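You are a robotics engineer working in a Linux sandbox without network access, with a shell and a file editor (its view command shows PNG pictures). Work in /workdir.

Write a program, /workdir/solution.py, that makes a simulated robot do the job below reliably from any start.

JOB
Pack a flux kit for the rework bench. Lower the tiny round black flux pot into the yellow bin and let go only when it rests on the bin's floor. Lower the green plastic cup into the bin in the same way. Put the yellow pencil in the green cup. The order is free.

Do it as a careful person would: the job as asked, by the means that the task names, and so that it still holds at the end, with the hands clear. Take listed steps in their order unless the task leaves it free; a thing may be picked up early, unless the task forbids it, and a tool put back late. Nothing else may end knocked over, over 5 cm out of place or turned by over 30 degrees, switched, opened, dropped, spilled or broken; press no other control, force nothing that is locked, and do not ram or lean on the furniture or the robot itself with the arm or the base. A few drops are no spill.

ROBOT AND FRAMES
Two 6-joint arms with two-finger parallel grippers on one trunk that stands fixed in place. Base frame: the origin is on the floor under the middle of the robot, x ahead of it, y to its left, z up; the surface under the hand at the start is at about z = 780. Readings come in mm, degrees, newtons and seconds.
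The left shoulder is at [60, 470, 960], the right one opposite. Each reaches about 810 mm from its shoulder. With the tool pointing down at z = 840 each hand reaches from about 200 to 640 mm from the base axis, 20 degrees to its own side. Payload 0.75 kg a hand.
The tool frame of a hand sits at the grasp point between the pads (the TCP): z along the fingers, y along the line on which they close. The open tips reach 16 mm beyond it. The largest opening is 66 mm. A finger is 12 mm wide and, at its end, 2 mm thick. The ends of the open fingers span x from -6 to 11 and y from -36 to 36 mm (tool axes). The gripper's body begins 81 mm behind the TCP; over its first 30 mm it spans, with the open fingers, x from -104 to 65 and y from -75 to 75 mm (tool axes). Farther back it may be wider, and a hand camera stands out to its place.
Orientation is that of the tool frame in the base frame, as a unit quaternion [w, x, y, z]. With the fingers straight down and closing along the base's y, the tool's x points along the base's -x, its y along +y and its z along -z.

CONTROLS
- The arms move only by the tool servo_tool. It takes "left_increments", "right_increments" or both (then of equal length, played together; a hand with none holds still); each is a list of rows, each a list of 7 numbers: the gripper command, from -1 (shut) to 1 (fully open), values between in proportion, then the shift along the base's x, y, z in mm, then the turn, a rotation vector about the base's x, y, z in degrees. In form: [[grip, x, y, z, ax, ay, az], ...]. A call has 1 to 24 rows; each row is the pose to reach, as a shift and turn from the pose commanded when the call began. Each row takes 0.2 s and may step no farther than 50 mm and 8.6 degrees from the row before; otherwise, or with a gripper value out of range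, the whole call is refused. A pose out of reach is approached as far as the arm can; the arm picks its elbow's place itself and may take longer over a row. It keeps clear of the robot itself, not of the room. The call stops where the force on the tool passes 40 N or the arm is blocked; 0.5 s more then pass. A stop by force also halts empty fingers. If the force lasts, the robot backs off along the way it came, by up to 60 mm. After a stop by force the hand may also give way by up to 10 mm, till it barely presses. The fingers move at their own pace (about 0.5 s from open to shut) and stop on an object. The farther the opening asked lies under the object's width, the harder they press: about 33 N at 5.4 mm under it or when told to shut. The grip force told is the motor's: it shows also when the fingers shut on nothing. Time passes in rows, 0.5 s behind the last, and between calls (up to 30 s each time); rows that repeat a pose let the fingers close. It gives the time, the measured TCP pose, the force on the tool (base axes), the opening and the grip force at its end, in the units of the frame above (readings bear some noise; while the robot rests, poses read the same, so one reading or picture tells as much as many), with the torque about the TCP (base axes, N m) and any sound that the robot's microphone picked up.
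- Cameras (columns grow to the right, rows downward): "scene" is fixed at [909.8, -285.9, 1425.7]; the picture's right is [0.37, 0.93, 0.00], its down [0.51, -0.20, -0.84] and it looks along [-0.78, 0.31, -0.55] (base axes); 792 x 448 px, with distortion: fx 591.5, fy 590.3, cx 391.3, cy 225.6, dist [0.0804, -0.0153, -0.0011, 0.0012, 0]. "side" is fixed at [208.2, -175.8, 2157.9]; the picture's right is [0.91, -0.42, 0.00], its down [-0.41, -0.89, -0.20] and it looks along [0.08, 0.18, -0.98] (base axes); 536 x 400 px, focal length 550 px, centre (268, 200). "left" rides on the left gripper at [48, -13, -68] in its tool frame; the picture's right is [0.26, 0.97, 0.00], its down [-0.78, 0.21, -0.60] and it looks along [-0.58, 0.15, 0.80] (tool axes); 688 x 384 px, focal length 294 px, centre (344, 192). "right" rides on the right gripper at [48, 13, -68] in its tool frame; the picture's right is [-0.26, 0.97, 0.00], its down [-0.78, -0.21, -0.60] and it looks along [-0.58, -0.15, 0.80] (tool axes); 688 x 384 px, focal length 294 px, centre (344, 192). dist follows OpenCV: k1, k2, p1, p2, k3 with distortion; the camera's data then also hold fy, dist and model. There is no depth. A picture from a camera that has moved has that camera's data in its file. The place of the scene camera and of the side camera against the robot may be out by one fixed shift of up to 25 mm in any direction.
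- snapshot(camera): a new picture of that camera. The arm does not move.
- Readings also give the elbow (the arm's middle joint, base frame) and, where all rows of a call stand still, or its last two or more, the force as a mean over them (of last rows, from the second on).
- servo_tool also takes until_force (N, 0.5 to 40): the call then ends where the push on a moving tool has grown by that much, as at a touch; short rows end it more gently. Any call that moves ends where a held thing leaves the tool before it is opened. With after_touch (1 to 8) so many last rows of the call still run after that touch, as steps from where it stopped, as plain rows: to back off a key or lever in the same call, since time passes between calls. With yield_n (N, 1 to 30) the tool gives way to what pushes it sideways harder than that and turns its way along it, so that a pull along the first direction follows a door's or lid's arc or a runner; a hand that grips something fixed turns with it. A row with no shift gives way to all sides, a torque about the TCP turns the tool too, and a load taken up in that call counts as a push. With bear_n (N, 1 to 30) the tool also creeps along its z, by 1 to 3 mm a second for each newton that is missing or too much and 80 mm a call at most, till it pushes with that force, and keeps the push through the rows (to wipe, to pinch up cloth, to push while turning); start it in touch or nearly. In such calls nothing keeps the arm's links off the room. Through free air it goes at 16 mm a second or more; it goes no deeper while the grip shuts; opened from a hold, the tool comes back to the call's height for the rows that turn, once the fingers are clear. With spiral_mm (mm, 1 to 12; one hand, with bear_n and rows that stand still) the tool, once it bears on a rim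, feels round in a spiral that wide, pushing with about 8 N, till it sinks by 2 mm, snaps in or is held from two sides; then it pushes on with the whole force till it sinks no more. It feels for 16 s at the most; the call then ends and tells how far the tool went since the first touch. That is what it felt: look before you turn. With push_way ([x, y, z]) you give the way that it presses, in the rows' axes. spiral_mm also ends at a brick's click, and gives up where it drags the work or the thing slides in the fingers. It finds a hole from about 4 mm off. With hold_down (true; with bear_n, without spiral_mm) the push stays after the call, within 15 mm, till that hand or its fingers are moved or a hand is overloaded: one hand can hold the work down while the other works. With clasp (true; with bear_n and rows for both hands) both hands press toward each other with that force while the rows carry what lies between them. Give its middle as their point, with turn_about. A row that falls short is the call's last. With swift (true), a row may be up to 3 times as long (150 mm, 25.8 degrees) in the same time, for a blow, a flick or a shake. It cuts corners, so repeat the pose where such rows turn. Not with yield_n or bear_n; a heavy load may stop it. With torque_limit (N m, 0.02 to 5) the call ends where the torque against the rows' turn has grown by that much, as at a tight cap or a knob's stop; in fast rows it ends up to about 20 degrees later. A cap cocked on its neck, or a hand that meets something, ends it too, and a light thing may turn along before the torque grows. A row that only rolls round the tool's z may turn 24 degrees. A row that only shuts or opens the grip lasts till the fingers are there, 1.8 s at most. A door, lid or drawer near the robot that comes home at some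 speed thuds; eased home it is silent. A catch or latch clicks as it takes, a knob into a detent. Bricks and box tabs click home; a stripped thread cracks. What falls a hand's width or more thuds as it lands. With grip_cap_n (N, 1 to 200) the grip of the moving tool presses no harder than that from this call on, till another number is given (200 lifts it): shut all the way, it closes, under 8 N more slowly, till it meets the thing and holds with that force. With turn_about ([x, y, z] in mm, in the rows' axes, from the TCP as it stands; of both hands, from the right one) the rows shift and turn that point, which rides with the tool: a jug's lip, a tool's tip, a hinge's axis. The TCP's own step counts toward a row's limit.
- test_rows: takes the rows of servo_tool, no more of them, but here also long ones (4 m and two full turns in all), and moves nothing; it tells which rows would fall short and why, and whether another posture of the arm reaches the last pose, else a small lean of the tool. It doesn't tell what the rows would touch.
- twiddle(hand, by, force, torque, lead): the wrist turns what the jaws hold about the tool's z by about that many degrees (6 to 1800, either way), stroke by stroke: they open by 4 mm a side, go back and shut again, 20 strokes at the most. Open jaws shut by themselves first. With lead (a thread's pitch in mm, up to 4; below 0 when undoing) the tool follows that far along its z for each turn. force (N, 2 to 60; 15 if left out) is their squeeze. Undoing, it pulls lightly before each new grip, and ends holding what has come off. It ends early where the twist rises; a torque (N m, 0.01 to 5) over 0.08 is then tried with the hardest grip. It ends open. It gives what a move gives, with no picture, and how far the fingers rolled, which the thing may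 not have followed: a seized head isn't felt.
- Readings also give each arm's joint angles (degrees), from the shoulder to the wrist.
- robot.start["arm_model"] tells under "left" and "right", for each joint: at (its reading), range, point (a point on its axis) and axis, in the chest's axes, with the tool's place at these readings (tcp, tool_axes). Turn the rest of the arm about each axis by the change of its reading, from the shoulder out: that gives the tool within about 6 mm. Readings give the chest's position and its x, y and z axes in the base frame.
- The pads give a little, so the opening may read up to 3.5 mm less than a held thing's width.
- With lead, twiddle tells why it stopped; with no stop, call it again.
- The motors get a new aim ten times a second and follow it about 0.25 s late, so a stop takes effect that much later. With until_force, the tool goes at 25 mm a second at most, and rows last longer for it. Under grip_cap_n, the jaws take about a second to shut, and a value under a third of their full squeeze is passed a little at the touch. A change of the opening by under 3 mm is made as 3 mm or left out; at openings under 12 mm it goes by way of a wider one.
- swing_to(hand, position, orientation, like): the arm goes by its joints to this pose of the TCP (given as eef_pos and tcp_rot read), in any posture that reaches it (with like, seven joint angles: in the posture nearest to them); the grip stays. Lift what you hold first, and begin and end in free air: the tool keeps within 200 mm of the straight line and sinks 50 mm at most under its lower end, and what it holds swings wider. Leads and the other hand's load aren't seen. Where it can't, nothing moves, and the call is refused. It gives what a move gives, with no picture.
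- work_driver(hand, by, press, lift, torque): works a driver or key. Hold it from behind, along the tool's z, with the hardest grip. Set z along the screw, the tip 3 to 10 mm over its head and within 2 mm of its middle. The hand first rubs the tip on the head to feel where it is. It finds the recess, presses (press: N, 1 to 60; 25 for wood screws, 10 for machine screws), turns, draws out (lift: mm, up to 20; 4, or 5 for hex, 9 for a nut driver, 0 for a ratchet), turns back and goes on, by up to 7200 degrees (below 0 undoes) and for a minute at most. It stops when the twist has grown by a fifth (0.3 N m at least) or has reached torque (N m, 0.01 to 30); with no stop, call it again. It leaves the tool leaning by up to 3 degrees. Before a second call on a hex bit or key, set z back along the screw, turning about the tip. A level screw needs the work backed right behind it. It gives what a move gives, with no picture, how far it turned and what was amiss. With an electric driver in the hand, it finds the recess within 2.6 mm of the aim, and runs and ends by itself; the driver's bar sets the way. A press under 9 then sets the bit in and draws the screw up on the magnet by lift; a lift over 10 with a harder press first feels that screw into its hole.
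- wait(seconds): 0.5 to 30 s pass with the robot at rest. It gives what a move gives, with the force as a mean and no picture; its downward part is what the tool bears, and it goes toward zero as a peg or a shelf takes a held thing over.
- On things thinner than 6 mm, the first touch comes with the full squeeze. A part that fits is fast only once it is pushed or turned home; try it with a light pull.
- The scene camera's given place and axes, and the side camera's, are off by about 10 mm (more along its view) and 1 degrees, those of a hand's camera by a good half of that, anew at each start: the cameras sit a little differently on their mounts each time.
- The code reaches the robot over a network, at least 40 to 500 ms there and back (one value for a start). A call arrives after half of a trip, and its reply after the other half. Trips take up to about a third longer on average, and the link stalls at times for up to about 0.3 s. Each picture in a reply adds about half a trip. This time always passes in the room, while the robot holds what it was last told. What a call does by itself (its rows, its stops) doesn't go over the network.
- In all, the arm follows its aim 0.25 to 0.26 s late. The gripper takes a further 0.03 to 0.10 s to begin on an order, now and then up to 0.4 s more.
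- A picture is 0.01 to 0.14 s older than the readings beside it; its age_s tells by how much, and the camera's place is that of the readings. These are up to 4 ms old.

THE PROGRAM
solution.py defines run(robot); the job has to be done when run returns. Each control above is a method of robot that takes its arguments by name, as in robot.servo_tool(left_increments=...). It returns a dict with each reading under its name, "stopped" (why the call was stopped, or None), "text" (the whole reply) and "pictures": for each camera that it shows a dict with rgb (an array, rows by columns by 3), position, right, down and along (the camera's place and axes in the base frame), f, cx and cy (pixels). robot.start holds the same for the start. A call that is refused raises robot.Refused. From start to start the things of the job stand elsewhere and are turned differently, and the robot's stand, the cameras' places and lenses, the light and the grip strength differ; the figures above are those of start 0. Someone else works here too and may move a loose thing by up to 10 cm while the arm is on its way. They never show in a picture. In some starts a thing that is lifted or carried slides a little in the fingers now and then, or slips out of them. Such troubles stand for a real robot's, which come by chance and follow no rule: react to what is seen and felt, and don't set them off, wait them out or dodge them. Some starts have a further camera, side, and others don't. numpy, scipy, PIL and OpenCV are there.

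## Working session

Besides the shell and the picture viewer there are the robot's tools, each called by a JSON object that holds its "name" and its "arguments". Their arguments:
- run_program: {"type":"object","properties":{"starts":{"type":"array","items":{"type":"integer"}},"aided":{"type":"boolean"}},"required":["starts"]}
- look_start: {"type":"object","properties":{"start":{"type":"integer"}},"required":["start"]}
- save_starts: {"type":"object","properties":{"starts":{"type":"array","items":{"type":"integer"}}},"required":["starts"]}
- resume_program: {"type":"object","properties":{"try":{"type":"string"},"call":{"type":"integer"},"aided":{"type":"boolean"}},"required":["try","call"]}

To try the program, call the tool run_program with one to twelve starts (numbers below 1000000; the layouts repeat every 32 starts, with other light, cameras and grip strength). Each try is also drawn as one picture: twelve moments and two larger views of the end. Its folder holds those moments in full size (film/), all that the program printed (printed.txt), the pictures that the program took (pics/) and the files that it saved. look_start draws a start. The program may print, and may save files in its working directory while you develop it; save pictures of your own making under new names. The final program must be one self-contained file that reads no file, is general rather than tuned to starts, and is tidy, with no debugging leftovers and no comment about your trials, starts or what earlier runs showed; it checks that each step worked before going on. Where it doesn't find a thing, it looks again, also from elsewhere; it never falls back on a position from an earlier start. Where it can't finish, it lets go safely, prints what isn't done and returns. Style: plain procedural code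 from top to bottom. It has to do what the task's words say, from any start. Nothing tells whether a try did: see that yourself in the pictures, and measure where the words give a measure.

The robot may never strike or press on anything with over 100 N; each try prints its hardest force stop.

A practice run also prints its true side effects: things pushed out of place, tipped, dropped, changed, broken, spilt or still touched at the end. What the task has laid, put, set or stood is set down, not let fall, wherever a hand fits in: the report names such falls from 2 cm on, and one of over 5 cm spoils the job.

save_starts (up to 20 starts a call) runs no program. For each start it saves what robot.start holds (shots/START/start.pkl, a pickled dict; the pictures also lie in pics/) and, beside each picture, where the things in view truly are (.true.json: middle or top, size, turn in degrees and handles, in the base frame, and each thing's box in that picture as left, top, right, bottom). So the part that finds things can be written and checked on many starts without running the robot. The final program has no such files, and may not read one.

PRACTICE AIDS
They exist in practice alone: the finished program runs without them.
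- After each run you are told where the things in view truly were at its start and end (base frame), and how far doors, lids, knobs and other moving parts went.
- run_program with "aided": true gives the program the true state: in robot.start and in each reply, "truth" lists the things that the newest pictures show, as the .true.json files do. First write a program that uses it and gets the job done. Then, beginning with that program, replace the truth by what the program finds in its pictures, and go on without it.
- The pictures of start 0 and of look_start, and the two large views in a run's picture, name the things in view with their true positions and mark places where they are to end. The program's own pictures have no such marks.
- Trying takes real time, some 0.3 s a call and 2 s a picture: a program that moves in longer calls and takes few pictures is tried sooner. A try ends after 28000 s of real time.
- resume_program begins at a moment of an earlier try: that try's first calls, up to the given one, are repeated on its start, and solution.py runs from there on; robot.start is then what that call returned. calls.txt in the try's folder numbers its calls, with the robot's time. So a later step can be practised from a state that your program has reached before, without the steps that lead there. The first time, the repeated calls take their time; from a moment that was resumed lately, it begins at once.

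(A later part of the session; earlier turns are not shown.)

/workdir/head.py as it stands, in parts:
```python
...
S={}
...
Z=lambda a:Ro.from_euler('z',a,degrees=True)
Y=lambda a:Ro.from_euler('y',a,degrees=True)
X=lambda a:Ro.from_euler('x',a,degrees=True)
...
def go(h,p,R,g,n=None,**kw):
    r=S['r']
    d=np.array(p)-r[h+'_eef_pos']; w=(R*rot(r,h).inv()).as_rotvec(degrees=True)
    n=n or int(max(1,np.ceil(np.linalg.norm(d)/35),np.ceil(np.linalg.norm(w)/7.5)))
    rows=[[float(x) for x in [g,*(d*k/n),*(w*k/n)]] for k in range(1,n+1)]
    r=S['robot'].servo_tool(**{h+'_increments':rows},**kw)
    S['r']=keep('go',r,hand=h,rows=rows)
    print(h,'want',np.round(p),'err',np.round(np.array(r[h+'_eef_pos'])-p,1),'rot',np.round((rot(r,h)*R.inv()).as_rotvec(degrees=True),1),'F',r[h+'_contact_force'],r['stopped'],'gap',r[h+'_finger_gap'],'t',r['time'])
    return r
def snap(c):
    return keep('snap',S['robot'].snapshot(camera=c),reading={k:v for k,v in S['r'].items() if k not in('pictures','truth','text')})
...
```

{"name": "run_program", "arguments": {"starts": [0,3], "aided": true}}

```text
start 0: the program ran to its end; ended at 127 s after 100 calls; force stops 0; side effects: none; picture: runs/003_start0/film.png
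truly, at the start (base frame, mm): flux pot middle [332.0, -262.0, 789.0], turned -106.0 degrees; parts bin middle [364.0, -55.0, 843.0], turned 159.0 degrees; plastic cup middle [385.0, 213.0, 833.0], turned 149.0 degrees; pencil middle [253.0, 332.0, 784.0], turned -85.0 degrees; test jig power switch middle [545.0, 441.0, 827.0], slid to 0.0 (shut 0.0, open 12.0); test jig erase button middle [584.0, 391.0, 821.0], slid to -0.0 (shut 0.0, open 2.0); test jig test button middle [584.0, 435.0, 821.0], slid to -0.0 (shut 0.0, open 2.0); build list middle [560.0, 43.0, 780.0], its own corners [[518.0, 155.0, 780.0], [489.0, -53.0, 780.0], [603.0, -69.0, 780.0], [632.0, 139.0, 780.0]], 100% lying open; glue box middle [320.0, -368.0, 789.0], turned -90.0 degrees; test jig flash button middle [584.0, 479.0, 821.0], slid to -0.0 (shut 0.0, open 2.0); wristwatch middle [671.0, 148.0, 802.0], turned -90.0 degrees; test jig middle [615.0, 435.0, 809.0], turned -90.0 degrees
truly, at the end (base frame, mm): flux pot middle [332.0, -262.0, 789.0], turned -106.0 degrees; parts bin middle [364.0, -55.0, 843.0], turned 159.0 degrees; plastic cup middle [385.0, 213.0, 833.0], turned 149.0 degrees; pencil middle [253.0, 332.0, 784.0], turned -85.0 degrees; test jig power switch middle [545.0, 441.0, 827.0], slid to 0.0 (shut 0.0, open 12.0); build list middle [560.0, 43.0, 780.0], its own corners [[518.0, 155.0, 780.0], [489.0, -53.0, 780.0], [603.0, -69.0, 780.0], [632.0, 139.0, 780.0]], 100% lying open; test jig erase button middle [584.0, 391.0, 821.0], slid to -0.0 (shut 0.0, open 2.0); test jig test button middle [584.0, 435.0, 821.0], slid to -0.0 (shut 0.0, open 2.0); test jig flash button middle [584.0, 479.0, 821.0], slid to -0.0 (shut 0.0, open 2.0); glue box middle [320.0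, -368.0, 789.0], turned -90.0 degrees
truly, parts that move: test jig power switch slides from 0 (shut) to 12 (open) mm: 0 at the start, 0 to 0 on the way, 0 at the end; test jig erase button slides from 0 (shut) to 2 (open) mm: -0 at the start, -0 to -0 on the way, -0 at the end; test jig test button slides from 0 (shut) to 2 (open) mm: -0 at the start, -0 to -0 on the way, -0 at the end; test jig flash button slides from 0 (shut) to 2 (open) mm: -0 at the start, -0 to -0 on the way, -0 at the end; top gift box lid turns from 0 (shut) to 150 (open) degrees: -0 at the start, -0 to -0 on the way, -0 at the end; bottom gift box lid turns from 0 (shut) to 150 (open) degrees: -0 at the start, -0 to -0 on the way, -0 at the end
  2.5] rot [ 0.2 -0.2 -0.2] F [-13.2, -14.1, -11.3] None gap 65.9 t 78.5
right want [ 411. -119. 1057.] err [2.6 0.3 1.8] rot [-0.4 -0.   0.3] F [2.6, 3.3, 5.8] None gap 65.9 t 81.3
right want [ 319. -203. 1073.] err [  5.    2.7 -11.1] rot [-0.8  2.1 -0.8] F [13.7, 11.6, 6.0] None gap 65.9 t 84.4
right want [ 319. -203. 1073.] err [-1.   0.1  1.2] rot [ 0.  -0.2  0.3] F [13.7, 10.8, 7.9] None gap 65.9 t 85.5
right want [ 436. -237. 1053.] err [-6.2 -1.   9.2] rot [ 0.7 -0.5 -0.5] F [-21.9, -8.8, -9.8] None gap 65.9 t 88.1
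right want [ 230. -295. 1127.] err [6.4 0.1 0.8] rot [-0.   1.   0.6] F [7.2, 6.4, 9.7] None gap 65.9 t 92.0
right want [ 230. -295. 1127.] err [-1.4 -0.3  0.2] rot [-0.2 -0.2  0.1] F [7.2, 6.9, 9.4] None gap 65.9 t 93.1
right want [ 394. -205. 1046.] err [-5.9 -4.9 -1.8] rot [1.2 0.3 0.2] F [-14.0, -13.6, -8.2] None gap 65.9 t 96.1
right want [ 419. -298. 1054.] err [  6.5   6.3 -10.8] rot [-1.   1.4 -0.4] F [18.4, 12.1, 6.4] None gap 65.9 t 98.7
right want [ 419. -298. 1054.] err [0.4 0.1 0.4] rot [0.3 0.3 0.3] F [17.3, 12.3, 6.2] None gap 65.9 t 99.9
right want [ 389. -347. 1037.] err [-0.2 -3.4  5.3] rot [ 1.   0.2 -0.5] F [13.7, 6.3, 5.1] None gap 65.9 t 102.5
right want [ 372. -195. 1082.] err [-1.3  0.1  3.2] rot [-0.1 -0.9  0.9] F [-13.3, -14.7, -10.0] None gap 65.9 t 105.8
right want [ 372. -195. 1082.] err [-1.3  2.   1.1] rot [-0.1 -0.2  0.3] F [-17.3, -16.7, -10.5] None gap 65.9 t 106.9
right want [ 392. -177. 1103.] err [-14.4 -11.9 -14.4] rot [ 3.5  1.3 26.3] F [-19.0, -18.1, -13.2] None gap 65.9 t 109.2
right want [ 406. -263. 1029.] err [  1.9   1.4 -11.5] rot [-1.4  1.4 -0.2] F [18.9, 11.6, 3.5] None gap 65.9 t 112.4
right want [ 406. -263. 1029.] err [ 0.3 -0.  -0.1] rot [ 0.2 -0.5 -0.3] F [16.4, 10.2, 3.5] None gap 65.9 t 113.5
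right want [ 314. -207. 1026.] err [-0.8  0.5  2.7] rot [-1.1 -0.8  0.3] F [14.4, 13.2, 4.3] None gap 65.9 t 116.2
right want [ 310. -163. 1124.] err [-0.5 -0.  -4.7] rot [-1.5  0.4 -0.3] F [1.3, 1.2, -7.4] None gap 65.9 t 119.5
right want [ 310. -163. 1124.] err [-0.6  0.8  0.3] rot [-0.4 -0.3 -0.2] F [0.3, 2.9, -6.4] None gap 65.9 t 120.6
right want [ 278.   29. 1053.] err [  7.4 -59.   34.1] rot [ 9.7 -1.9  8.5] F [-2.4, -7.2, -0.2] None gap 65.9 t 123.3
right want [ 331.  -31. 1099.] err [-46.5   1.3 -15.1] rot [  2.2 -10.   -8.8] F [-4.5, -11.2, -3.9] None gap 65.9 t 125.1
right want [ 331.  -31. 1099.] err [-45.9   0.5 -14.5] rot [ 2.2 -9.4 -8.2] F [-4.1, -6.8, -1.8] None gap 65.9 t 126.5

start 3: the program ran to its end; ended at 110 s after 100 calls; force stops 0; side effects: none; picture: runs/003_start3/film.png
truly, at the start (base frame, mm): flux pot middle [320.0, -306.0, 789.0], turned 156.0 degrees; parts bin middle [415.0, -122.0, 843.0], turned 159.0 degrees; plastic cup middle [438.0, 100.0, 833.0], turned 49.0 degrees; pencil middle [303.0, 350.0, 784.0], turned 57.0 degrees; glue box middle [370.0, -418.0, 789.0], turned -90.0 degrees; test jig power switch middle [595.0, 391.0, 827.0], slid to 0.0 (shut 0.0, open 12.0)
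truly, at the end (base frame, mm): flux pot middle [320.0, -306.0, 789.0], turned 156.0 degrees; parts bin middle [415.0, -122.0, 843.0], turned 159.0 degrees; plastic cup middle [438.0, 100.0, 833.0], turned 49.0 degrees; pencil middle [303.0, 350.0, 784.0], turned 57.0 degrees; build list middle [610.0, -7.0, 780.0], its own corners [[568.0, 105.0, 780.0], [539.0, -103.0, 780.0], [653.0, -119.0, 780.0], [682.0, 89.0, 780.0]], 100% lying open; test jig power switch middle [595.0, 391.0, 827.0], slid to 0.0 (shut 0.0, open 12.0)
truly, parts that move: test jig power switch slides from 0 (shut) to 12 (open) mm: 0 at the start, 0 to 0 on the way, 0 at the end; top gift box lid turns from 0 (shut) to 150 (open) degrees: -0 at the start, -0 to -0 on the way, -0 at the end; bottom gift box lid turns from 0 (shut) to 150 (open) degrees: -0 at the start, -0 to -0 on the way, -0 at the end; middle gift box lid turns from 0 (shut) to 150 (open) degrees: -0 at the start, -0 to -0 on the way, -0 at the end
[ 0.3 -0.5  2.2] rot [ 0.4 -0.3 -0.4] F [-3.7, -3.9, -0.3] None gap 66.0 t 68.8
right want [ 411. -119. 1057.] err [0.1 0.5 2.3] rot [-0.3  0.3  0.8] F [4.5, 3.8, 7.7] None gap 66.0 t 71.2
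right want [ 319. -203. 1073.] err [ 4.   2.7 -9. ] rot [-0.7  1.9 -0.9] F [13.6, 10.1, 8.0] None gap 66.0 t 73.9
right want [ 319. -203. 1073.] err [-0.9 -0.7 -0.1] rot [-0.2 -0.1  0. ] F [12.9, 10.1, 6.3] None gap 66.0 t 75.0
right want [ 436. -237. 1053.] err [-4.2 -1.9  3.5] rot [ 1.1 -0.7 -0.6] F [-19.4, -7.4, -9.7] None gap 66.0 t 77.0
right want [ 230. -295. 1127.] err [4.5 1.9 3.6] rot [-0.3  1.1  0.8] F [5.5, 5.6, 8.9] None gap 66.0 t 80.4
right want [ 230. -295. 1127.] err [-0.9 -0.5  1.1] rot [-0.3 -0.1 -0. ] F [6.0, 6.1, 10.2] None gap 66.0 t 81.4
right want [ 394. -205. 1046.] err [-5.3 -0.8 -3.5] rot [ 1.2 -0.  -0. ] F [-14.5, -15.1, -8.8] None gap 66.0 t 84.2
right want [ 419. -298. 1054.] err [ 5.   3.  -7.8] rot [-1.   1.4 -0.3] F [16.9, 12.2, 6.7] None gap 66.0 t 86.4
right want [ 419. -298. 1054.] err [ 0.6 -1.  -0. ] rot [-0.   0.3  0.3] F [17.1, 11.9, 6.8] None gap 66.0 t 87.4
right want [ 389. -347. 1037.] err [-0.4 -1.1  5.2] rot [ 1.   0.7 -0.2] F [13.2, 4.5, 6.0] None gap 66.0 t 89.7
right want [ 372. -195. 1082.] err [-2.  -2.9  3.3] rot [ 0.1 -1.4  0.9] F [-13.0, -15.9, -10.7] None gap 66.0 t 92.4
right want [ 372. -195. 1082.] err [-0.9  1.3  0.1] rot [-0.4 -0.   0.2] F [-16.4, -16.4, -12.2] None gap 66.0 t 93.3
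right want [ 392. -177. 1103.] err [-14.6 -11.6 -15.9] rot [ 3.6  1.6 26.1] F [-18.3, -18.8, -14.8] None gap 66.0 t 95.2
right want [ 406. -263. 1029.] err [ 2.   0.8 -8.7] rot [-1.6  1.   0.3] F [17.7, 10.2, 5.1] None gap 66.0 t 98.1
right want [ 406. -263. 1029.] err [ 0.  -0.  -0.3] rot [ 0.1  0.1 -0.3] F [15.3, 9.4, 4.9] None gap 66.0 t 99.1
right want [ 314. -207. 1026.] err [ 2.3 -1.1  3.1] rot [-1.2 -1.1  0.1] F [13.9, 12.2, 4.8] None gap 66.0 t 101.4
right want [ 310. -163. 1124.] err [-2.9 -0.2 -6.9] rot [-1.6  0.6  0.1] F [-0.1, -1.3, -5.6] None gap 66.0 t 104.0
right want [ 310. -163. 1124.] err [-0.3  1.9  0.6] rot [ 0.  -0.7 -0.2] F [-1.2, 0.6, -6.2] None gap 66.0 t 105.0
right want [ 278.   29. 1053.] err [  9.3 -59.8  35.6] rot [10.2 -1.8  8.5] F [-3.6, -10.6, -3.7] None gap 66.0 t 107.3
right want [ 331.  -31. 1099.] err [-44.2   0.7  -9.6] rot [  3.4 -10.   -8.7] F [-0.2, 0.5, 3.7] None gap 66.0 t 108.8
right want [ 331.  -31. 1099.] err [-42.6   2.7 -27.8] rot [ 1.  -9.2 -8.1] F [6.7, 17.3, 4.6] None gap 66.0 t 109.8
```

```bash
cd /workdir; ls runs/003_start0 | head; cat > ba.py <<'E'
import pickle,sys,numpy as np,cv2
from scipy.spatial.transform import Rotation as Ro
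from scipy.optimize import least_squares
from scipy.sparse import lil_matrix
def load(run,hand='right'):
    L=pickle.load(open(run+'/log.pkl','rb'))
    V=[]
    for tag,d in L:
        if tag=='snap' and hand in d['pictures']:
            V.append((d['pictures'][hand],d['reading']))
    return L,V
def RC(p): return np.array([p['right'],p['down'],p['along']]).T
if __name__=='__main__':
    run=sys.argv[1]; L,V=load(run)
    G=np.array([cv2.cvtColor(p['rgb'],cv2.COLOR_RGB2GRAY) for p,_ in V])
    mask=(np.percentile(G,85,axis=0)>50).astype(np.uint8)
    mask=cv2.erode(mask,np.ones((11,11)))
    sift=cv2.SIFT_create(contrastThreshold=0.015)
    F=[sift.detectAndCompute(g,mask) for g in G]
    print([len(f[0]) for f in F])
    n=len(V); bf=cv2.BFMatcher()
    parent={}
    def find(a):
        while parent.setdefault(a,a)!=a: a=parent[a]
        return a
    K=np.array([[V[0][0]['f'],0,343.5],[0,V[0][0]['f'],191.5],[0,0,1]])
    for i in range(n):
        for j in range(i+1,n):
            m=[a for a,b in bf.knnMatch(F[i][1],F[j][1],k=2) if a.distance<0.7*b.distance]
            if len(m)<15: continue
            A=np.float32([F[i][0][a.queryIdx].pt for a in m]);B=np.float32([F[j][0][a.trainIdx].pt for a in m])
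            E,inl=cv2.findEssentialMat(A,B,K,cv2.RANSAC,0.999,0.8)
            if inl is None or inl.sum()<14: continue
            for a,o in zip(m,inl.ravel()):
                if o: parent[find((i,a.queryIdx))]=find((j,a.trainIdx))
    T={}
    for a in list(parent): T.setdefault(find(a),[]).append(a)
    T=[t for t in T.values() if len(t)>=4 and len({a[0] for a in t})==len(t)]
    obs=np.array([(k,i,*F[i][0][f].pt) for k,t in enumerate(T) for i,f in t])
    print(len(T),len(obs),np.bincount(obs[:,1].astype(int),minlength=n))
    pickle.dump(obs,open(run+'/obs.pkl','wb'))
E
python3 ba.py runs/003_start0; python3 ba.py runs/003_start3
```

```text
calls.txt
film
film.png
log.pkl
pics
printed.txt
solution.py
[946, 1362, 1307, 1213, 881, 1097, 1506, 1141, 883, 867, 811, 836, 1187, 1189, 1244, 1195, 760, 1049, 1343, 1293, 775, 1101, 967, 791, 835, 1307, 1386, 833, 1176, 753, 866, 1033, 707, 1363, 1207, 1136]
897 5839 [163 206 172 172 121  67 159 268 177 107 126 157 118 165 297 160  92 176
 137 248 129 178  63 160 150 149 292 189 107 166 209 221 139 199  94 106]
[1408, 1746, 1723, 1435, 1309, 1203, 1614, 1342, 1312, 1045, 1306, 1176, 1381, 1653, 1457, 1491, 1175, 1140, 1528, 1520, 1282, 1535, 892, 1228, 979, 1573, 1508, 1042, 1344, 989, 1061, 1370, 1244, 1676, 1419, 1345]
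722 4642 [168 198 169 108 120  32 162 224 163  84  94 128  98 129 250  96  88  99
 127 238 102 132  30 152 131 140 235  76  93  85 109 211 119 160  47  45]
```

```bash
cd /workdir; cat > ba2.py <<'E'
from ba import *
run=sys.argv[1]; L,V=load(run); obs=pickle.load(open(run+'/obs.pkl','rb'))
n=len(V); f=V[0][0]['f']
R0=np.array([RC(p) for p,_ in V]);C0=np.array([p['position'] for p,_ in V])
pi=obs[:,0].astype(int);ci=obs[:,1].astype(int);uv=(obs[:,2:]-[343.5,191.5])/f
m=pi.max()+1
def tri(R,C):
    d=np.einsum('nij,nj->ni',R[ci],np.c_[uv,np.ones(len(uv))]);d/=np.linalg.norm(d,axis=1)[:,None]
    P=np.eye(3)-d[:,:,None]*d[:,None]
    A=np.zeros((m,3,3));b=np.zeros((m,3));np.add.at(A,pi,P);np.add.at(b,pi,np.einsum('nij,nj->ni',P,C[ci]))
    A[:,2,2]+=1e-4;b[:,2]+=1e-4*790
    return np.linalg.solve(A,b[...,None])[...,0]
def sk(v):
    z=np.zeros(len(v));return np.array([[z,-v[:,2],v[:,1]],[v[:,2],z,-v[:,0]],[-v[:,1],v[:,0],z]]).transpose(2,0,1)
R=R0.copy();C=C0.copy();P=tri(R,C)
for it in range(60):
    d=P[pi]-C[ci];q=np.einsum('nji,nj->ni',R[ci],d);q[:,2]=np.maximum(q[:,2],50)
    r=(q[:,:2]/q[:,2:]-uv)*f
    s=max(0.5,20*0.8**it);w=1/(1+(r**2).sum(1)/s**2)
    Jq=np.zeros((len(q),2,3));Jq[:,0,0]=Jq[:,1,1]=f/q[:,2];Jq[:,:,2]=-f*q[:,:2]/q[:,2:]**2
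    Jp=Jq@R[ci].transpose(0,2,1);Jc=np.concatenate([Jp@sk(d),-Jp],2)
    Hp=np.zeros((m,3,3));gp=np.zeros((m,3));np.add.at(Hp,pi,w[:,None,None]*Jp.transpose(0,2,1)@Jp);np.add.at(gp,pi,w[:,None]*np.einsum('nij,ni->nj',Jp,r));Hp+=1e-5*np.eye(3)
    Hc=np.zeros((n,6,6));gc=np.zeros((n,6));np.add.at(Hc,ci,w[:,None,None]*Jc.transpose(0,2,1)@Jc);np.add.at(gc,ci,w[:,None]*np.einsum('nij,ni->nj',Jc,r))
    W=np.zeros((n,6,m,3));W[ci,:,pi,:]=w[:,None,None]*Jc.transpose(0,2,1)@Jp
    pw=np.r_[[1/np.radians(10)**2]*3,[1/15**2]*3]*0.25
    e=np.c_[Ro.from_matrix(R@R0.transpose(0,2,1)).as_rotvec(),C-C0]
    H=np.zeros((n*6,n*6))
    for i in range(n):H[6*i:6*i+6,6*i:6*i+6]=Hc[i]+np.diag(pw)
    g=(gc+pw*e).ravel();Hi=np.linalg.inv(Hp)
    WH=np.einsum('aimk,mkl->aiml',W,Hi).reshape(n*6,m*3);Wf=W.reshape(n*6,m*3)
    dx=-np.linalg.solve(H-WH@Wf.T,g-WH@gp.ravel())
    dp=-np.einsum('mij,mj->mi',Hi,gp+(Wf.T@dx).reshape(m,3));dx=dx.reshape(n,6)
    R=Ro.from_rotvec(dx[:,:3]).as_matrix()@R;C=C+dx[:,3:];P=P+dp
print('median res',np.median(np.linalg.norm(r,axis=1)))
# plane
rng=np.random.default_rng(0);best=None
for _ in range(3000):
    a=P[rng.choice(m,3,replace=False)];nn=np.cross(a[1]-a[0],a[2]-a[0]);nn/=np.linalg.norm(nn)
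    k=abs((P-a[0])@nn)<1.0
    if best is None or k.sum()>best.sum():best=k
c=P[best].mean(0);nn=np.linalg.svd(P[best]-c)[2][2];nn*=np.sign(nn[2])
print('plane',best.sum(),c,nn)
pickle.dump((R,C,P,c,nn),open(run+'/ba.pkl','wb'))
np.set_printoptions(precision=1,suppress=True,linewidth=200)
for i,(p,rd) in enumerate(V):
    q=rd['right_tcp_rot'];Rt=Ro.from_quat(q[1:]+q[:1]).as_matrix();t=np.array(rd['right_eef_pos'])
    E=R[i]@R0[i].T;tt=C[i]+E@(t-C0[i]);e=Ro.from_matrix(E).as_rotvec(degrees=True)
    print(i,np.array(rd['right_joint angles'])[[0,1,3,4,5,6]],'Ebase',e,'Etool',Rt.T@e,'dTCP',tt-t)
E
python3 ba2.py runs/003_start0; python3 ba2.py runs/003_start3 | head -20
```

```text
median res 0.2834468461346324
plane 267 [ 556.05979515 -205.029017    784.81221886] [-0.02436133  0.02531692  0.9993826 ]
0 [ 52.6  35.6  27.3   6.5 125.3  55.2] Ebase [-0.1  2.   0.3] Etool [ 0.1  1.9 -0.4] dTCP [-5.9 -2.9 -3.7]
1 [ 56.4   3.8  78.8  -8.4 107.   25.6] Ebase [ 0.6  2.  -1.2] Etool [-1.6  1.7  0.7] dTCP [-5.9 -1.9 -5.7]
2 [ 49.3 -21.5 110.9  -7.6  89.8  -7. ] Ebase [ 1.4  2.1 -1.8] Etool [-2.5  0.2  1.7] dTCP [-3.  -1.9 -3.8]
3 [ 17.5  23.6  45.    3.5 122.9 -66.4] Ebase [1.7 0.4 0.1] Etool [-0.5 -1.6 -0.4] dTCP [0.1 4.2 4.7]
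4 [ 50.5  21.4  70.3 -20.9  99.  -64.3] Ebase [ 1.4  1.3 -1.8] Etool [-1.3 -1.8  1.4] dTCP [-4.9 -6.6 -3.6]
5 [  -5.2  -10.9  103.1   17.7   93.2 -103.2] Ebase [ 2.9 -0.4 -1.4] Etool [ 1.2 -2.9  1.1] dTCP [12.   4.2  6.6]
6 [ 19.3 -12.2 100.6  10.4  90.3 -43.7] Ebase [ 2.5  1.  -1.3] Etool [-1.8 -1.9  1.4] dTCP [1.5 4.  3.3]
7 [ 25.9  14.4  77.2   4.6 100.5  -9.6] Ebase [ 1.6  0.9 -1.7] Etool [-2.1 -0.3  1.2] dTCP [-1.   6.2  5.7]
8 [ 23.1  10.1  80.   13.5 106.1  19.3] Ebase [ 1.3  1.2 -1.3] Etool [-1.8  0.9  0.9] dTCP [2.8 7.6 7.5]
9 [ 37.8  44.6  27.2  15.  120.4  68.7] Ebase [ 0.5  1.7 -0. ] Etool [ 0.2  1.8 -0. ] dTCP [-2.1  2.   3.6]
10 [ 43.2   4.6  86.6  -1.7  80.5 110.1] Ebase [ 1.8  2.5 -1.9] Etool [1.6 2.3 2.3] dTCP [ 1.7  4.3 -0.2]
11 [33.7  7.5 77.1 20.  97.1 59.1] Ebase [ 1.2  2.3 -0.9] Etool [-0.5  2.4  1.2] dTCP [-0.5  4.7  4.8]
12 [ 54.4 -28.6 124.7  -7.4  67.7  47.9] Ebase [ 1.5  3.  -2.1] Etool [-1.2  2.4  2.9] dTCP [-1.8 -2.1 -4.1]
13 [ 58.2  -7.3 102.8 -10.9  89.8  35.4] Ebase [ 0.7  2.1 -2.2] Etool [-1.4  2.1  1.9] dTCP [-4.7 -2.2 -5.8]
14 [ 35.   22.9  59.5  -1.4 110.7 -22.7] Ebase [ 1.3  1.2 -1. ] Etool [-1.9 -0.5  0.6] dTCP [-4.2  1.9  2.7]
15 [ 34.6 -20.9  97.9  -8.   99.7 -54.3] Ebase [ 2.3  1.2 -0.7] Etool [-1.4 -2.1  0.9] dTCP [-0.6  1.1 -4. ]
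16 [ 39.    9.9  85.1 -12.6  92.7 -75.1] Ebase [ 1.8  1.1 -2.1] Etool [-0.7 -2.2  1.9] dTCP [-1.2 -2.3 -0. ]
17 [ 26.9  10.2  70.2  -1.7 110.  -62.1] Ebase [ 1.8  0.8 -0.9] Etool [-1.  -1.9  0.5] dTCP [-0.4  2.6  2.2]
18 [ 47.4 -28.9 120.2  -4.7  78.7  -3.6] Ebase [ 1.7  2.4 -1.9] Etool [-2.6  0.3  2.3] dTCP [-2.4 -2.3 -3.8]
19 [ 32.5  34.9  35.6   6.7 124.9   1. ] Ebase [ 0.9  1.2 -0. ] Etool [-1.4  0.5 -0.3] dTCP [-4.3  2.2  3.5]
20 [52.9 24.1 65.6 -1.6 99.6 61.1] Ebase [ 0.4  2.1 -1.8] Etool [-0.2  2.4  1.4] dTCP [-4.8 -0.3 -3. ]
21 [ 52.2  30.   33.2   1.9 125.6  77.7] Ebase [0.1 1.9 0.2] Etool [ 0.7  1.7 -0.4] dTCP [-3.8  0.3 -4.9]
22 [ 39.1  34.9  39.7  15.2 108.7 110. ] Ebase [ 0.7  2.1 -0.3] Etool [1.6 1.6 0.5] dTCP [-0.2  2.8  1.9]
23 [40.9  1.9 85.6  9.3 92.2 61.9] Ebase [ 1.2  2.4 -1.4] Etool [-0.5  2.5  1.5] dTCP [-1.   4.   1.7]
24 [ 24.   27.9  53.3  20.  115.   37.5] Ebase [ 1.2  1.3 -0.4] Etool [-1.1  1.5  0.2] dTCP [0.3 5.8 8.4]
25 [ 52.2 -32.5 109.   -7.5  85.7  21.3] Ebase [ 1.6  2.9 -0.6] Etool [-2.5  1.7  1.5] dTCP [-5.   0.2 -7. ]
26 [ 45.   23.9  62.5 -14.8 110.9 -14.9] Ebase [ 1.2  1.  -1.4] Etool [-1.9 -0.2  0.8] dTCP [-5.9 -0.1 -2. ]
27 [ 31.7  14.7  73.4 -12.6 102.7 -61.9] Ebase [ 2.   0.7 -1.5] Etool [-1.  -2.1  1.2] dTCP [-1.6  2.   1.5]
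28 [ 19.7  -7.5 102.6   0.6  75.8 -97.4] Ebase [ 3.1  0.8 -2. ] Etool [ 0.7 -2.8  2.5] dTCP [4.1 1.2 2.2]
29 [ 46.3  24.9  52.7 -11.  119.2 -49.1] Ebase [ 1.   1.2 -0.7] Etool [-1.4 -1.   0.2] dTCP [-4.3 -4.1 -1.8]
30 [ 45.3  29.7  44.   -9.8 125.3 -37.3] Ebase [ 0.8  1.1 -0.4] Etool [-1.3 -0.6 -0.1] dTCP [-4.4 -2.8 -1.4]
31 [29.6 15.4 76.1  2.7 98.2  6.4] Ebase [ 1.6  1.1 -1.7] Etool [-2.2  0.4  1.4] dTCP [-2.   6.2  4.3]
32 [43.5  9.4 84.9  4.8 97.8 50. ] Ebase [ 0.7  1.9 -1.9] Etool [-0.9  2.2  1.6] dTCP [-0.4  3.4  1.5]
33 [50.1  1.3 76.7  1.8 91.4 79.8] Ebase [ 1.1  2.9 -0.8] Etool [0.5 2.9 1.4] dTCP [-3.8  2.8 -3.4]
34 [ 67.6  44.7  15.3 -14.3 125.1 104.9] Ebase [-0.1  2.3  0.1] Etool [ 1.6  1.5 -0.5] dTCP [ -2.3  -3.8 -11.1]
35 [ 67.4  45.6  14.1 -14.  126.1 104.1] Ebase [-0.2  2.1  0.2] Etool [ 1.5  1.4 -0.6] dTCP [ -1.8  -3.1 -10.3]
median res 0.30914259088484025
plane 179 [ 678.89373699 -125.63126806  774.02805261] [0.00658629 0.01647574 0.99984257]
0 [ 44.4  29.6  38.2   7.2 124.8  46.9] Ebase [ 1.2 -1.2 -1.1] Etool [-1.5 -1.1  0.9] dTCP [ 1.8  1.9 -2.7]
1 [ 56.3   3.7  78.5  -8.1 107.1  25.4] Ebase [ 1.7 -0.8 -0.4] Etool [-1.1 -1.4  0.6] dTCP [0.9 3.1 1. ]
2 [ 50.  -21.1 111.   -8.   89.3  -5.6] Ebase [ 1.4 -0.8 -0.3] Etool [-0.1 -1.6  0.6] dTCP [1.2 3.  4.2]
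3 [ 17.6  23.4  45.2   3.4 122.9 -66.6] Ebase [-0.3 -1.8 -0.8] Etool [1.8 0.  0.9] dTCP [ 2.8  0.9 -1.3]
4 [ 50.4  21.5  69.9 -20.6  99.  -64.1] Ebase [ 1.  -1.2  0.1] Etool [ 1.4 -0.5  0.4] dTCP [-1.3  3.8 -1.6]
5 [  -5.2  -10.9  103.3   17.7   92.8 -103.5] Ebase [-1.4 -1.6 -1.2] Etool [1.7 1.6 0.8] dTCP [ 4.5 -5.2  1.8]
6 [ 19.  -11.9 100.6  10.7  90.6 -43.7] Ebase [-0.  -1.3 -1.1] Etool [ 1.3 -0.7  0.8] dTCP [ 4.5 -0.9  3.9]
7 [ 26.1  14.6  76.9   4.7 100.9  -9.2] Ebase [ 0.3 -1.5 -0.9] Etool [ 0.4 -1.5  0.8] dTCP [ 4.4 -0.6 -0.7]
8 [ 22.5  10.   79.8  14.  106.1  18.9] Ebase [ 0.3 -1.5 -1.3] Etool [-0.5 -1.7  1. ] dTCP [ 5.  -2.  -1.2]
9 [ 37.8  44.6  27.4  14.9 120.2  68.6] Ebase [ 1.  -1.3 -1.4] Etool [-1.8 -0.7  1. ] dTCP [ 1.2 -0.5 -3.8]
10 [ 43.3   3.9  86.7  -1.8  81.  110.2] Ebase [ 1.6 -1.7 -0.5] Etool [-2.3  0.7  0.6] dTCP [-0.1 -1.   1.9]
11 [33.7  7.7 76.8 20.2 97.2 58.8] Ebase [ 0.9 -1.2 -1.6] Etool [-1.7 -0.9  1. ] dTCP [ 3.9 -0.5  0.2]
12 [ 54.7 -29.1 125.   -7.8  67.7  48.5] Ebase [ 2.  -0.5 -0. ] Etool [-1.8 -0.8  0.5] dTCP [-0.2  1.1  6.6]
13 [ 58.2  -7.5 102.8 -10.9  89.8  35.1] Ebase [ 1.9 -0.7 -0.2] Etool [-1.4 -1.3  0.5] dTCP [-0.4  2.3  1.3]
14 [ 34.9  24.   57.3  -1.5 111.9 -22.7] Ebase [ 0.5 -1.5 -0.7] Etool [ 0.8 -1.2  0.8] dTCP [ 2.3  2.  -2.3]
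15 [ 34.4 -21.   98.3  -7.8  99.9 -54.6] Ebase [ 0.5 -1.5 -0.4] Etool [ 1.4 -0.5  0.6] dTCP [2.  2.5 4.4]
16 [ 38.8  10.1  85.  -12.1  92.4 -75.3] Ebase [ 0.5 -1.6 -0.2] Etool [1.6 0.2 0.6] dTCP [-0.6  2.7 -0.1]
17 [ 27.1  10.9  69.7  -2.  109.6 -62.1] Ebase [-0.  -1.6 -0.6] Etool [ 1.5 -0.1  0.8] dTCP [3.4 2.  0.4]
```

```bash
cd /workdir; cat > kin.py <<'E'
import numpy as np
from scipy.spatial.transform import Rotation as Ro
J=[0,1,3,4,5,6]
def fk(m,q,frames=False):
    R=np.eye(3);t=np.zeros(3);ax=[];pt=[]
    for k,j in enumerate(J):
        a=np.array(m['axis'][j]);a/=np.linalg.norm(a);p=np.array(m['point'][j])+[0,0,960]
        ax.append(R@a);pt.append(R@p+t)
        Q=Ro.from_rotvec(a*np.radians(q[k]-m['at'][j])).as_matrix()
        t=t+R@(p-Q@p);R=R@Q
    Rt=R@Ro.from_matrix(np.array(m['tool_axes']).T).as_matrix();p=R@(np.array(m['tcp'])+[0,0,960])+t
    return (Rt,p,np.array(ax),np.array(pt)) if frames else (Rt,p)
E
cat > fit1.py <<'E'
from ba import *
from kin import *
np.set_printoptions(precision=2,suppress=True,linewidth=200)
run=sys.argv[1]; L,V=load(run); R,C,P,c,nn=pickle.load(open(run+'/ba.pkl','rb'))
m=L[0][1]['arm_model']['right']
Q=np.array([np.array(rd['right_joint angles'])[J] for p,rd in V])
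R0=np.array([RC(p) for p,_ in V]);C0=np.array([p['position'] for p,_ in V])
FK=[fk(m,q,True) for q in Q]
print('fk vs reading',np.std([f[1]-rd['right_eef_pos'] for f,(p,rd) in zip(FK,V)],0))
print('cam in tool',np.std([f[0].T@(c_-f[1]) for f,c_ in zip(FK,C0)],0))
tau=np.array([np.cross(f[2],f[1]-f[3])@np.array(rd['right_contact_force'])/1000+f[2]@rd['right_ft_torque'] for f,(p,rd) in zip(FK,V)])
def grav(f):
    ax,pt=f[2],f[3]; coms=[pt[1],(pt[1]+pt[2])/2,(pt[2]+pt[3])/2,pt[3],pt[4],pt[5]];ms=[0.2,0.8,0.3,0.4,0.1,0.8]
    return np.array([sum(ax[j]@np.cross(coms[k]-pt[j],[0,0,-9.81*ms[k]]) for k in range(j,6))/1000 for j in range(6)])
G=np.array([grav(f) for f in FK])
def res(x,use):
    g=Ro.from_rotvec(np.radians(x[:3]));out=[]
    for i in range(len(V)):
        dq=x[7:13]+use[0]*x[19:25]*G[i]+use[1]*x[25:31]*np.tanh(tau[i]/np.std(tau,0)*3)+use[2]*x[31:37]*np.radians(Q[i]-Q.mean(0))
        Ra,pa=fk(m,Q[i]+dq);Rb,pb=FK[i][:2]
        Rm=Ra@Ro.from_rotvec(np.radians(x[13:16])).as_matrix()@Rb.T@R0[i];Cm=pa+Ra@(Rb.T@(C0[i]-pb)+x[16:19])
        c0=np.array([400,-200,780])
        out.append(np.r_[Ro.from_matrix(g.as_matrix()@R[i]@Rm.T).as_rotvec(degrees=True)*5,g.apply(C[i]-c0)*(1+x[6]/100)+c0+x[3:6]-Cm])
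    gn=g.apply(nn);gc=g.apply(c-c0)*(1+x[6]/100)+c0+x[3:6]
    return np.r_[np.ravel(out),gn[:2]*1000,(gc[2]-780)*3,x*0.1]
for use in ([0,0,0],[1,0,0],[1,1,0],[1,1,1]):
    s=least_squares(res,np.zeros(37),args=(use,),loss='soft_l1');r=s.fun[:len(V)*6].reshape(-1,6)
    print(use,'rms rot',r[:,:3].std(0)/5,'pos',r[:,3:].std(0));x=s.x
    print('  glob',x[:7],'off',x[7:13],'mount',x[13:19],'\n  sag',x[19:25],'back',x[25:31],'scale',x[31:37])
print(G.mean(0),G.std(0),tau.std(0))
E
python3 fit1.py runs/003_start0;python3 fit1.py runs/003_start3
```

```text
fk vs reading [0.16 0.24 0.26]
cam in tool [0.62 0.79 0.49]
[0, 0, 0] rms rot [0.06 0.07 0.08] pos [0.5  0.41 0.33]
  glob [ 1.45  1.31 -4.08 -2.61 -0.93 -0.96  2.46] off [-2.98 -0.09 -0.04  4.46  0.61  1.16] mount [ 0.09 -0.02  1.7   5.01  6.32 -6.01] 
  sag [0. 0. 0. 0. 0. 0.] back [0. 0. 0. 0. 0. 0.] scale [0. 0. 0. 0. 0. 0.]
[1, 0, 0] rms rot [0.04 0.06 0.08] pos [0.51 0.38 0.32]
  glob [ 1.43  1.32 -4.08 -2.86 -1.13 -0.95  2.48] off [-2.98 -0.2  -0.13  4.46  0.62  1.05] mount [ 0.1  -0.01  1.8   5.03  6.4  -6.02] 
  sag [ 0.    0.01  0.03  0.2  -0.18  0.  ] back [0. 0. 0. 0. 0. 0.] scale [0. 0. 0. 0. 0. 0.]
[1, 1, 0] rms rot [0.04 0.06 0.08] pos [0.51 0.38 0.32]
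  glob [ 1.43  1.32 -4.08 -2.87 -1.14 -0.95  2.48] off [-2.98 -0.2  -0.1   4.46  0.62  1.02] mount [ 0.1  -0.01  1.84  5.02  6.43 -6.04] 
  sag [-0.    0.01  0.03  0.21 -0.19  0.  ] back [ 0.   -0.    0.01 -0.   -0.   -0.01] scale [0. 0. 0. 0. 0. 0.]
[1, 1, 1] rms rot [0.05 0.06 0.06] pos [0.44 0.4  0.33]
  glob [ 1.44  1.32 -4.08 -2.38 -0.7  -0.93  2.4 ] off [-2.97  0.13 -0.6   4.47  0.49  1.02] mount [ 0.1  -0.02  1.84  5.04  6.41 -6.59] 
  sag [-0.   -0.02  0.17 -0.31 -0.24  0.  ] back [ 0.   -0.    0.01 -0.   -0.01 -0.  ] scale [-0.22  0.12 -0.04 -0.39  0.12  0.01]
[ 0.    5.7   3.55  0.01 -0.07  0.  ] [0.   1.84 0.21 0.14 0.13 0.  ] [0.66 1.2  4.41 0.23 2.99 0.04]
fk vs reading [0.21 0.17 0.29]
cam in tool [0.99 0.71 0.52]
[0, 0, 0] rms rot [0.09 0.07 0.05] pos [0.48 0.61 1.04]
  glob [ 0.86 -0.47 -0.68 10.67  7.88  2.57 -0.37] off [-0.3   0.08 -0.31  0.05 -2.53 -1.52] mount [-0.4   0.29  2.59 -3.52  1.26 -0.84] 
  sag [0. 0. 0. 0. 0. 0.] back [0. 0. 0. 0. 0. 0.] scale [0. 0. 0. 0. 0. 0.]
[1, 0, 0] rms rot [0.08 0.07 0.05] pos [0.48 0.61 1.04]
  glob [ 0.86 -0.47 -0.67 10.69  7.95  2.54 -0.34] off [-0.29  0.05 -0.81  0.05 -2.52 -1.57] mount [-0.4   0.29  2.63 -3.48  1.3  -0.83] 
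  sag [ 0.    0.01  0.13  0.07 -0.05  0.  ] back [0. 0. 0. 0. 0. 0.] scale [0. 0. 0. 0. 0. 0.]
[1, 1, 0] rms rot [0.08 0.07 0.05] pos [0.46 0.6  1.04]
  glob [ 0.86 -0.45 -0.7  10.59  7.73  2.64 -0.39] off [-0.32  0.04 -0.89  0.06 -2.51 -1.37] mount [-0.4   0.29  2.45 -3.49  1.16 -0.72] 
  sag [-0.    0.01  0.16  0.07 -0.14 -0.  ] back [-0.01 -0.02  0.08 -0.   -0.06  0.01] scale [0. 0. 0. 0. 0. 0.]
[1, 1, 1] rms rot [0.07 0.07 0.05] pos [0.46 0.6  0.99]
  glob [ 0.84 -0.43 -0.69  9.89  7.23  2.79 -0.38] off [-0.31 -0.6  -0.26  0.06 -2.41 -1.23] mount [-0.4   0.31  2.3  -3.5   1.07 -0.32] 
  sag [-0.    0.1  -0.   -1.79 -0.12 -0.  ] back [-0.01 -0.02  0.06 -0.01 -0.06  0.01] scale [ 0.15 -0.48 -0.1  -1.44 -0.24  0.02]
[ 0.    5.7   3.56  0.   -0.08  0.  ] [0.   1.84 0.2  0.14 0.13 0.  ] [0.66 1.46 4.48 0.21 2.85 0.05]
```

```bash
cd /workdir; sed -i "s/^    print(h,'want'/    if S.get('v'): print(h,'want'/" head.py; cat head.py > solution.py; cat >> solution.py <<'E'
def main(robot):
    P=[380,-85,1000]
    go('right',P,D,1)
    RL=Z(-90)*Y(-65)*D
    go('left',[380,200,1130],Z(-70)*Y(-30)*D,1)
    for _ in range(2): go('left',[390,80,1130],RL,1)
    print(S['r']['left_eef_pos'],S['r']['left_joint angles'])
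    for a,g in ((0,1),(45,1),(90,1),(90,-0.35),(135,-0.35),(180,-0.35),(90,-1),(0,-0.35),(-45,-0.35),(-90,-0.35),(-90,1)):
        for _ in range(2): go('right',P,Z(a)*D,g)
        snap('left'); snap('right')
    go('right',P,D,1)
    for a in (90,0):
        for _ in range(2): go('right',[380,-70,1060],Z(90)*Y(-50)*Z(a)*D,-0.35)
        snap('left')
E
```

```text
(no output)
```

{"name": "run_program", "arguments": {"starts": [4]}}

```text
start 4: the program ran to its end; ended at 48 s after 55 calls; force stops 0; side effects: none; picture: runs/004_start4/film.png
truly, at the start (base frame, mm): flux pot middle [361.0, -214.0, 789.0], turned 133.0 degrees; parts bin middle [447.0, -23.0, 843.0], turned -88.0 degrees; plastic cup middle [404.0, 150.0, 833.0], turned -63.0 degrees; pencil middle [369.0, 305.0, 784.0], turned -54.0 degrees; glue box middle [420.0, -368.0, 789.0], turned -90.0 degrees
truly, at the end (base frame, mm): flux pot middle [361.0, -214.0, 789.0], turned 133.0 degrees; parts bin middle [447.0, -23.0, 843.0], turned -88.0 degrees; plastic cup middle [404.0, 150.0, 833.0], turned -63.0 degrees; pencil middle [369.0, 305.0, 784.0], turned -54.0 degrees; glue box middle [420.0, -368.0, 789.0], turned -90.0 degrees; build list middle [660.0, 43.0, 780.0], its own corners [[618.0, 155.0, 780.0], [589.0, -53.0, 780.0], [703.0, -69.0, 780.0], [732.0, 139.0, 780.0]], 100% lying open; antistatic brush middle [669.0, -275.0, 786.0], turned 0.0 degrees
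[391.0, 79.2, 1129.0] [32.3, 6.6, 0.0, 90.9, 65.7, 57.5, -83.0]
```

```bash
cd /workdir; python3 - <<'E'
from ba import *
L,V=load('runs/004_start4','left')
ims=[]
for k,(p,rd) in enumerate(V):
    im=(255*(p['rgb']/255.)**0.6).astype(np.uint8)[::-1,::-1][84:384,170:520,::-1].copy()
    im=cv2.resize(im,None,fx=1.3,fy=1.3,interpolation=cv2.INTER_CUBIC)
    cv2.putText(im,str(k),(3,14),0,0.5,(0,255,255),1);ims.append(im)
ims=ims[:12]
cv2.imwrite('v/a.png',np.vstack([np.hstack(ims[i:i+4]) for i in range(0,12,4)]))
E
```

```text
(no output)
```

View /workdir/v/a.png

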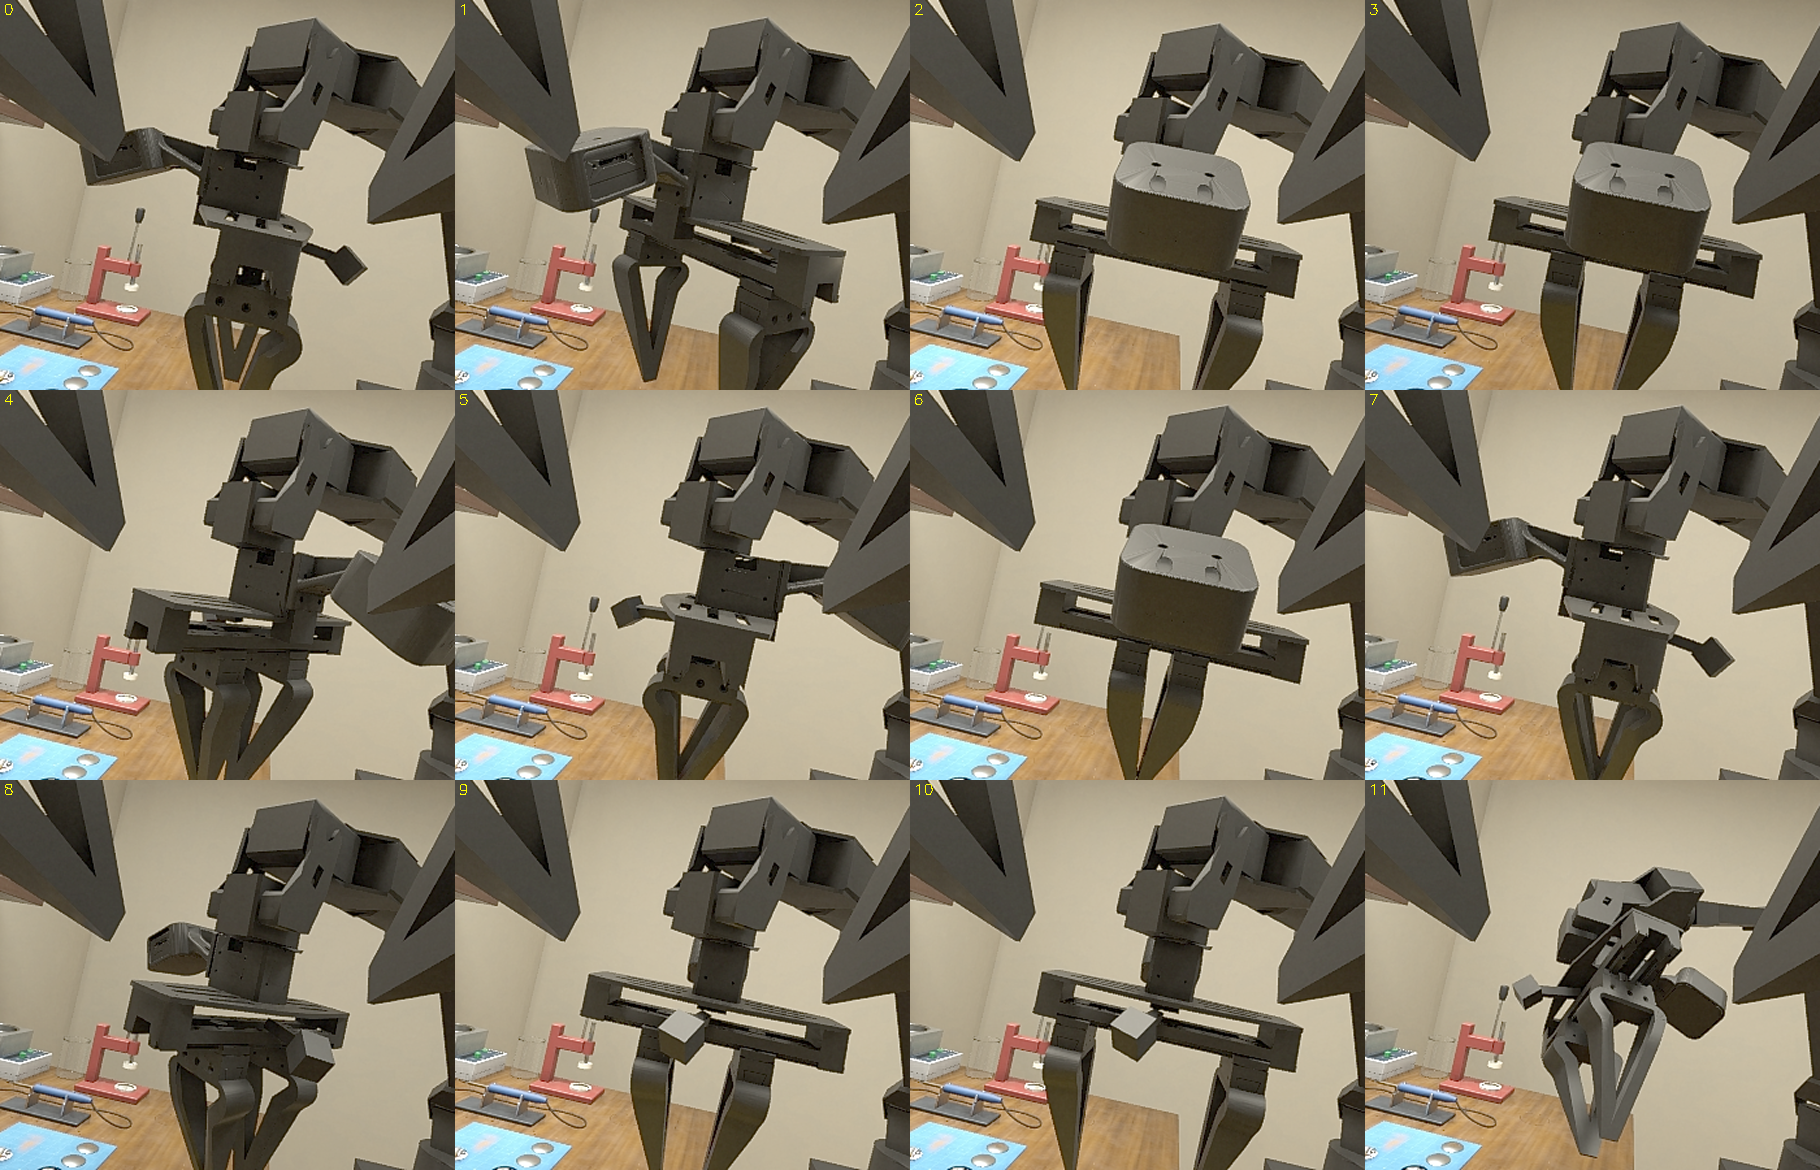

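```bash
cd /workdir; cat > geo.py <<'E'
from ba import *
L,V=load('runs/004_start4','left')
def tool(rd):
    q=rd['right_tcp_rot'];return Ro.from_quat(q[1:]+q[:1]).as_matrix(),np.array(rd['right_eef_pos'])
def proj(k,P,x):
    p,rd=V[k];Rt,t=tool(rd);W=np.atleast_2d(P)@Rt.T+t
    R=Ro.from_rotvec(np.radians(x[:3])).as_matrix()@RC(p);q=(W-p['position']-x[3:6])@R
    uv=q[:,:2]/q[:,2:]*p['f']+[343.5,191.5]
    return (np.array([687,383])-uv-[170,84]+0.5)*1.3-0.5   # coordinates in a tile of the montage
# tile coordinates read from the montage: (view, name, u, v)
O=[(10,'bA',1047-910,970-780),(10,'bB',1302-910,1030-780),(10,'bC',1032-910,1014-780),(10,'bD',1297-910,1072-780),
   (9,'bA',589-455,972-780),(9,'bB',851-455,1029-780),(9,'bC',580-455,1016-780),(9,'bD',845-455,1072-780),
   (2,'bE',1037-910,199),(2,'bF',1311-910,256),(2,'bG',1030-910,240),(2,'bH',1299-910,298),
   (6,'bE',1040-910,582-390),(6,'bF',1309-910,638-390),(6,'bG',1034-910,623-390),(6,'bH',1299-910,683-390),
   (1,'tipR',651-455,380),(0,'tipR',233,381),(6,'tip0',1136-910,778-390)]
def pts(s):
    xt,xb,zt,zb,xt2,xb2=s
    return dict(bA=[xt,75,zt],bB=[xt,-75,zt],bC=[xb,75,zb],bD=[xb,-75,zb],bE=[xt2,-75,zt],bF=[xt2,75,zt],bG=[xb2,-75,zb],bH=[xb2,75,zb],tipR=[2,-34,16],tip0=[2,0,16])
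def res(x):
    P=pts(x[6:]);return np.r_[np.ravel([proj(k,P[n],x)[0]-[u,v] for k,n,u,v in O]),x[:6]*0.02]
s=least_squares(res,np.r_[np.zeros(6),15,15,-100,-81,-15,-15],loss='soft_l1');X=s.x
if __name__=='__main__':
    print(X.round(1),s.fun.round(1))
    ims=[]
    for k,ax in((0,0),(5,0),(7,0),(10,1),(9,1),(6,1)):
        a,z=np.meshgrid(np.arange(-120,90,1/3),np.arange(-170,25,1/3))
        P=np.zeros((a.size,3));P[:,ax]=a.ravel();P[:,2]=z.ravel()
        uv=(proj(k,P,X)+0.5)/1.3-0.5+[170,84];uv=(np.array([687,383])-uv).reshape(*a.shape,2).astype(np.float32)
        im=cv2.remap((255*(V[k][0]['rgb']/255.)**0.55).astype(np.uint8)[...,::-1].copy(),uv[...,0],uv[...,1],cv2.INTER_CUBIC)
        for g in range(-120,90,20): cv2.line(im,((g+120)*3,0),((g+120)*3,600),(0,255,255),1);cv2.putText(im,str(g),((g+120)*3+2,12),0,0.4,(0,0,255),1)
        for g in range(-160,25,20): cv2.line(im,(0,(g+170)*3),(700,(g+170)*3),(0,255,255),1);cv2.putText(im,str(g),(2,(g+170)*3-2),0,0.4,(0,0,255),1)
        ims.append(im)
    cv2.imwrite('v/a.png',np.vstack([np.hstack(ims[:3]),np.hstack(ims[3:])]))
E
python3 geo.py
```

```text
[-13.3  -2.5  -1.7   3.9  23.9 -92.4  51.   44.2 -74.1 -52.  -56.4 -45.7] [-5.1  3.6  1.2 -1.5  0.8 -1.   0.1 -0.  -0.3  4.4 -0.2  0.9 -0.  -0.1
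 -0.1  1.4 -0.1 -1.  -7.1 -3.1 -0.5 -0.3 -3.6 -0.1  1.7 -0.3  0.4  0.2
  0.2  0.3  1.4  0.1  0.1 -2.9 -1.7  0.3  1.7  0.9 -0.3 -0.1 -0.   0.1
  0.5 -1.8]
```

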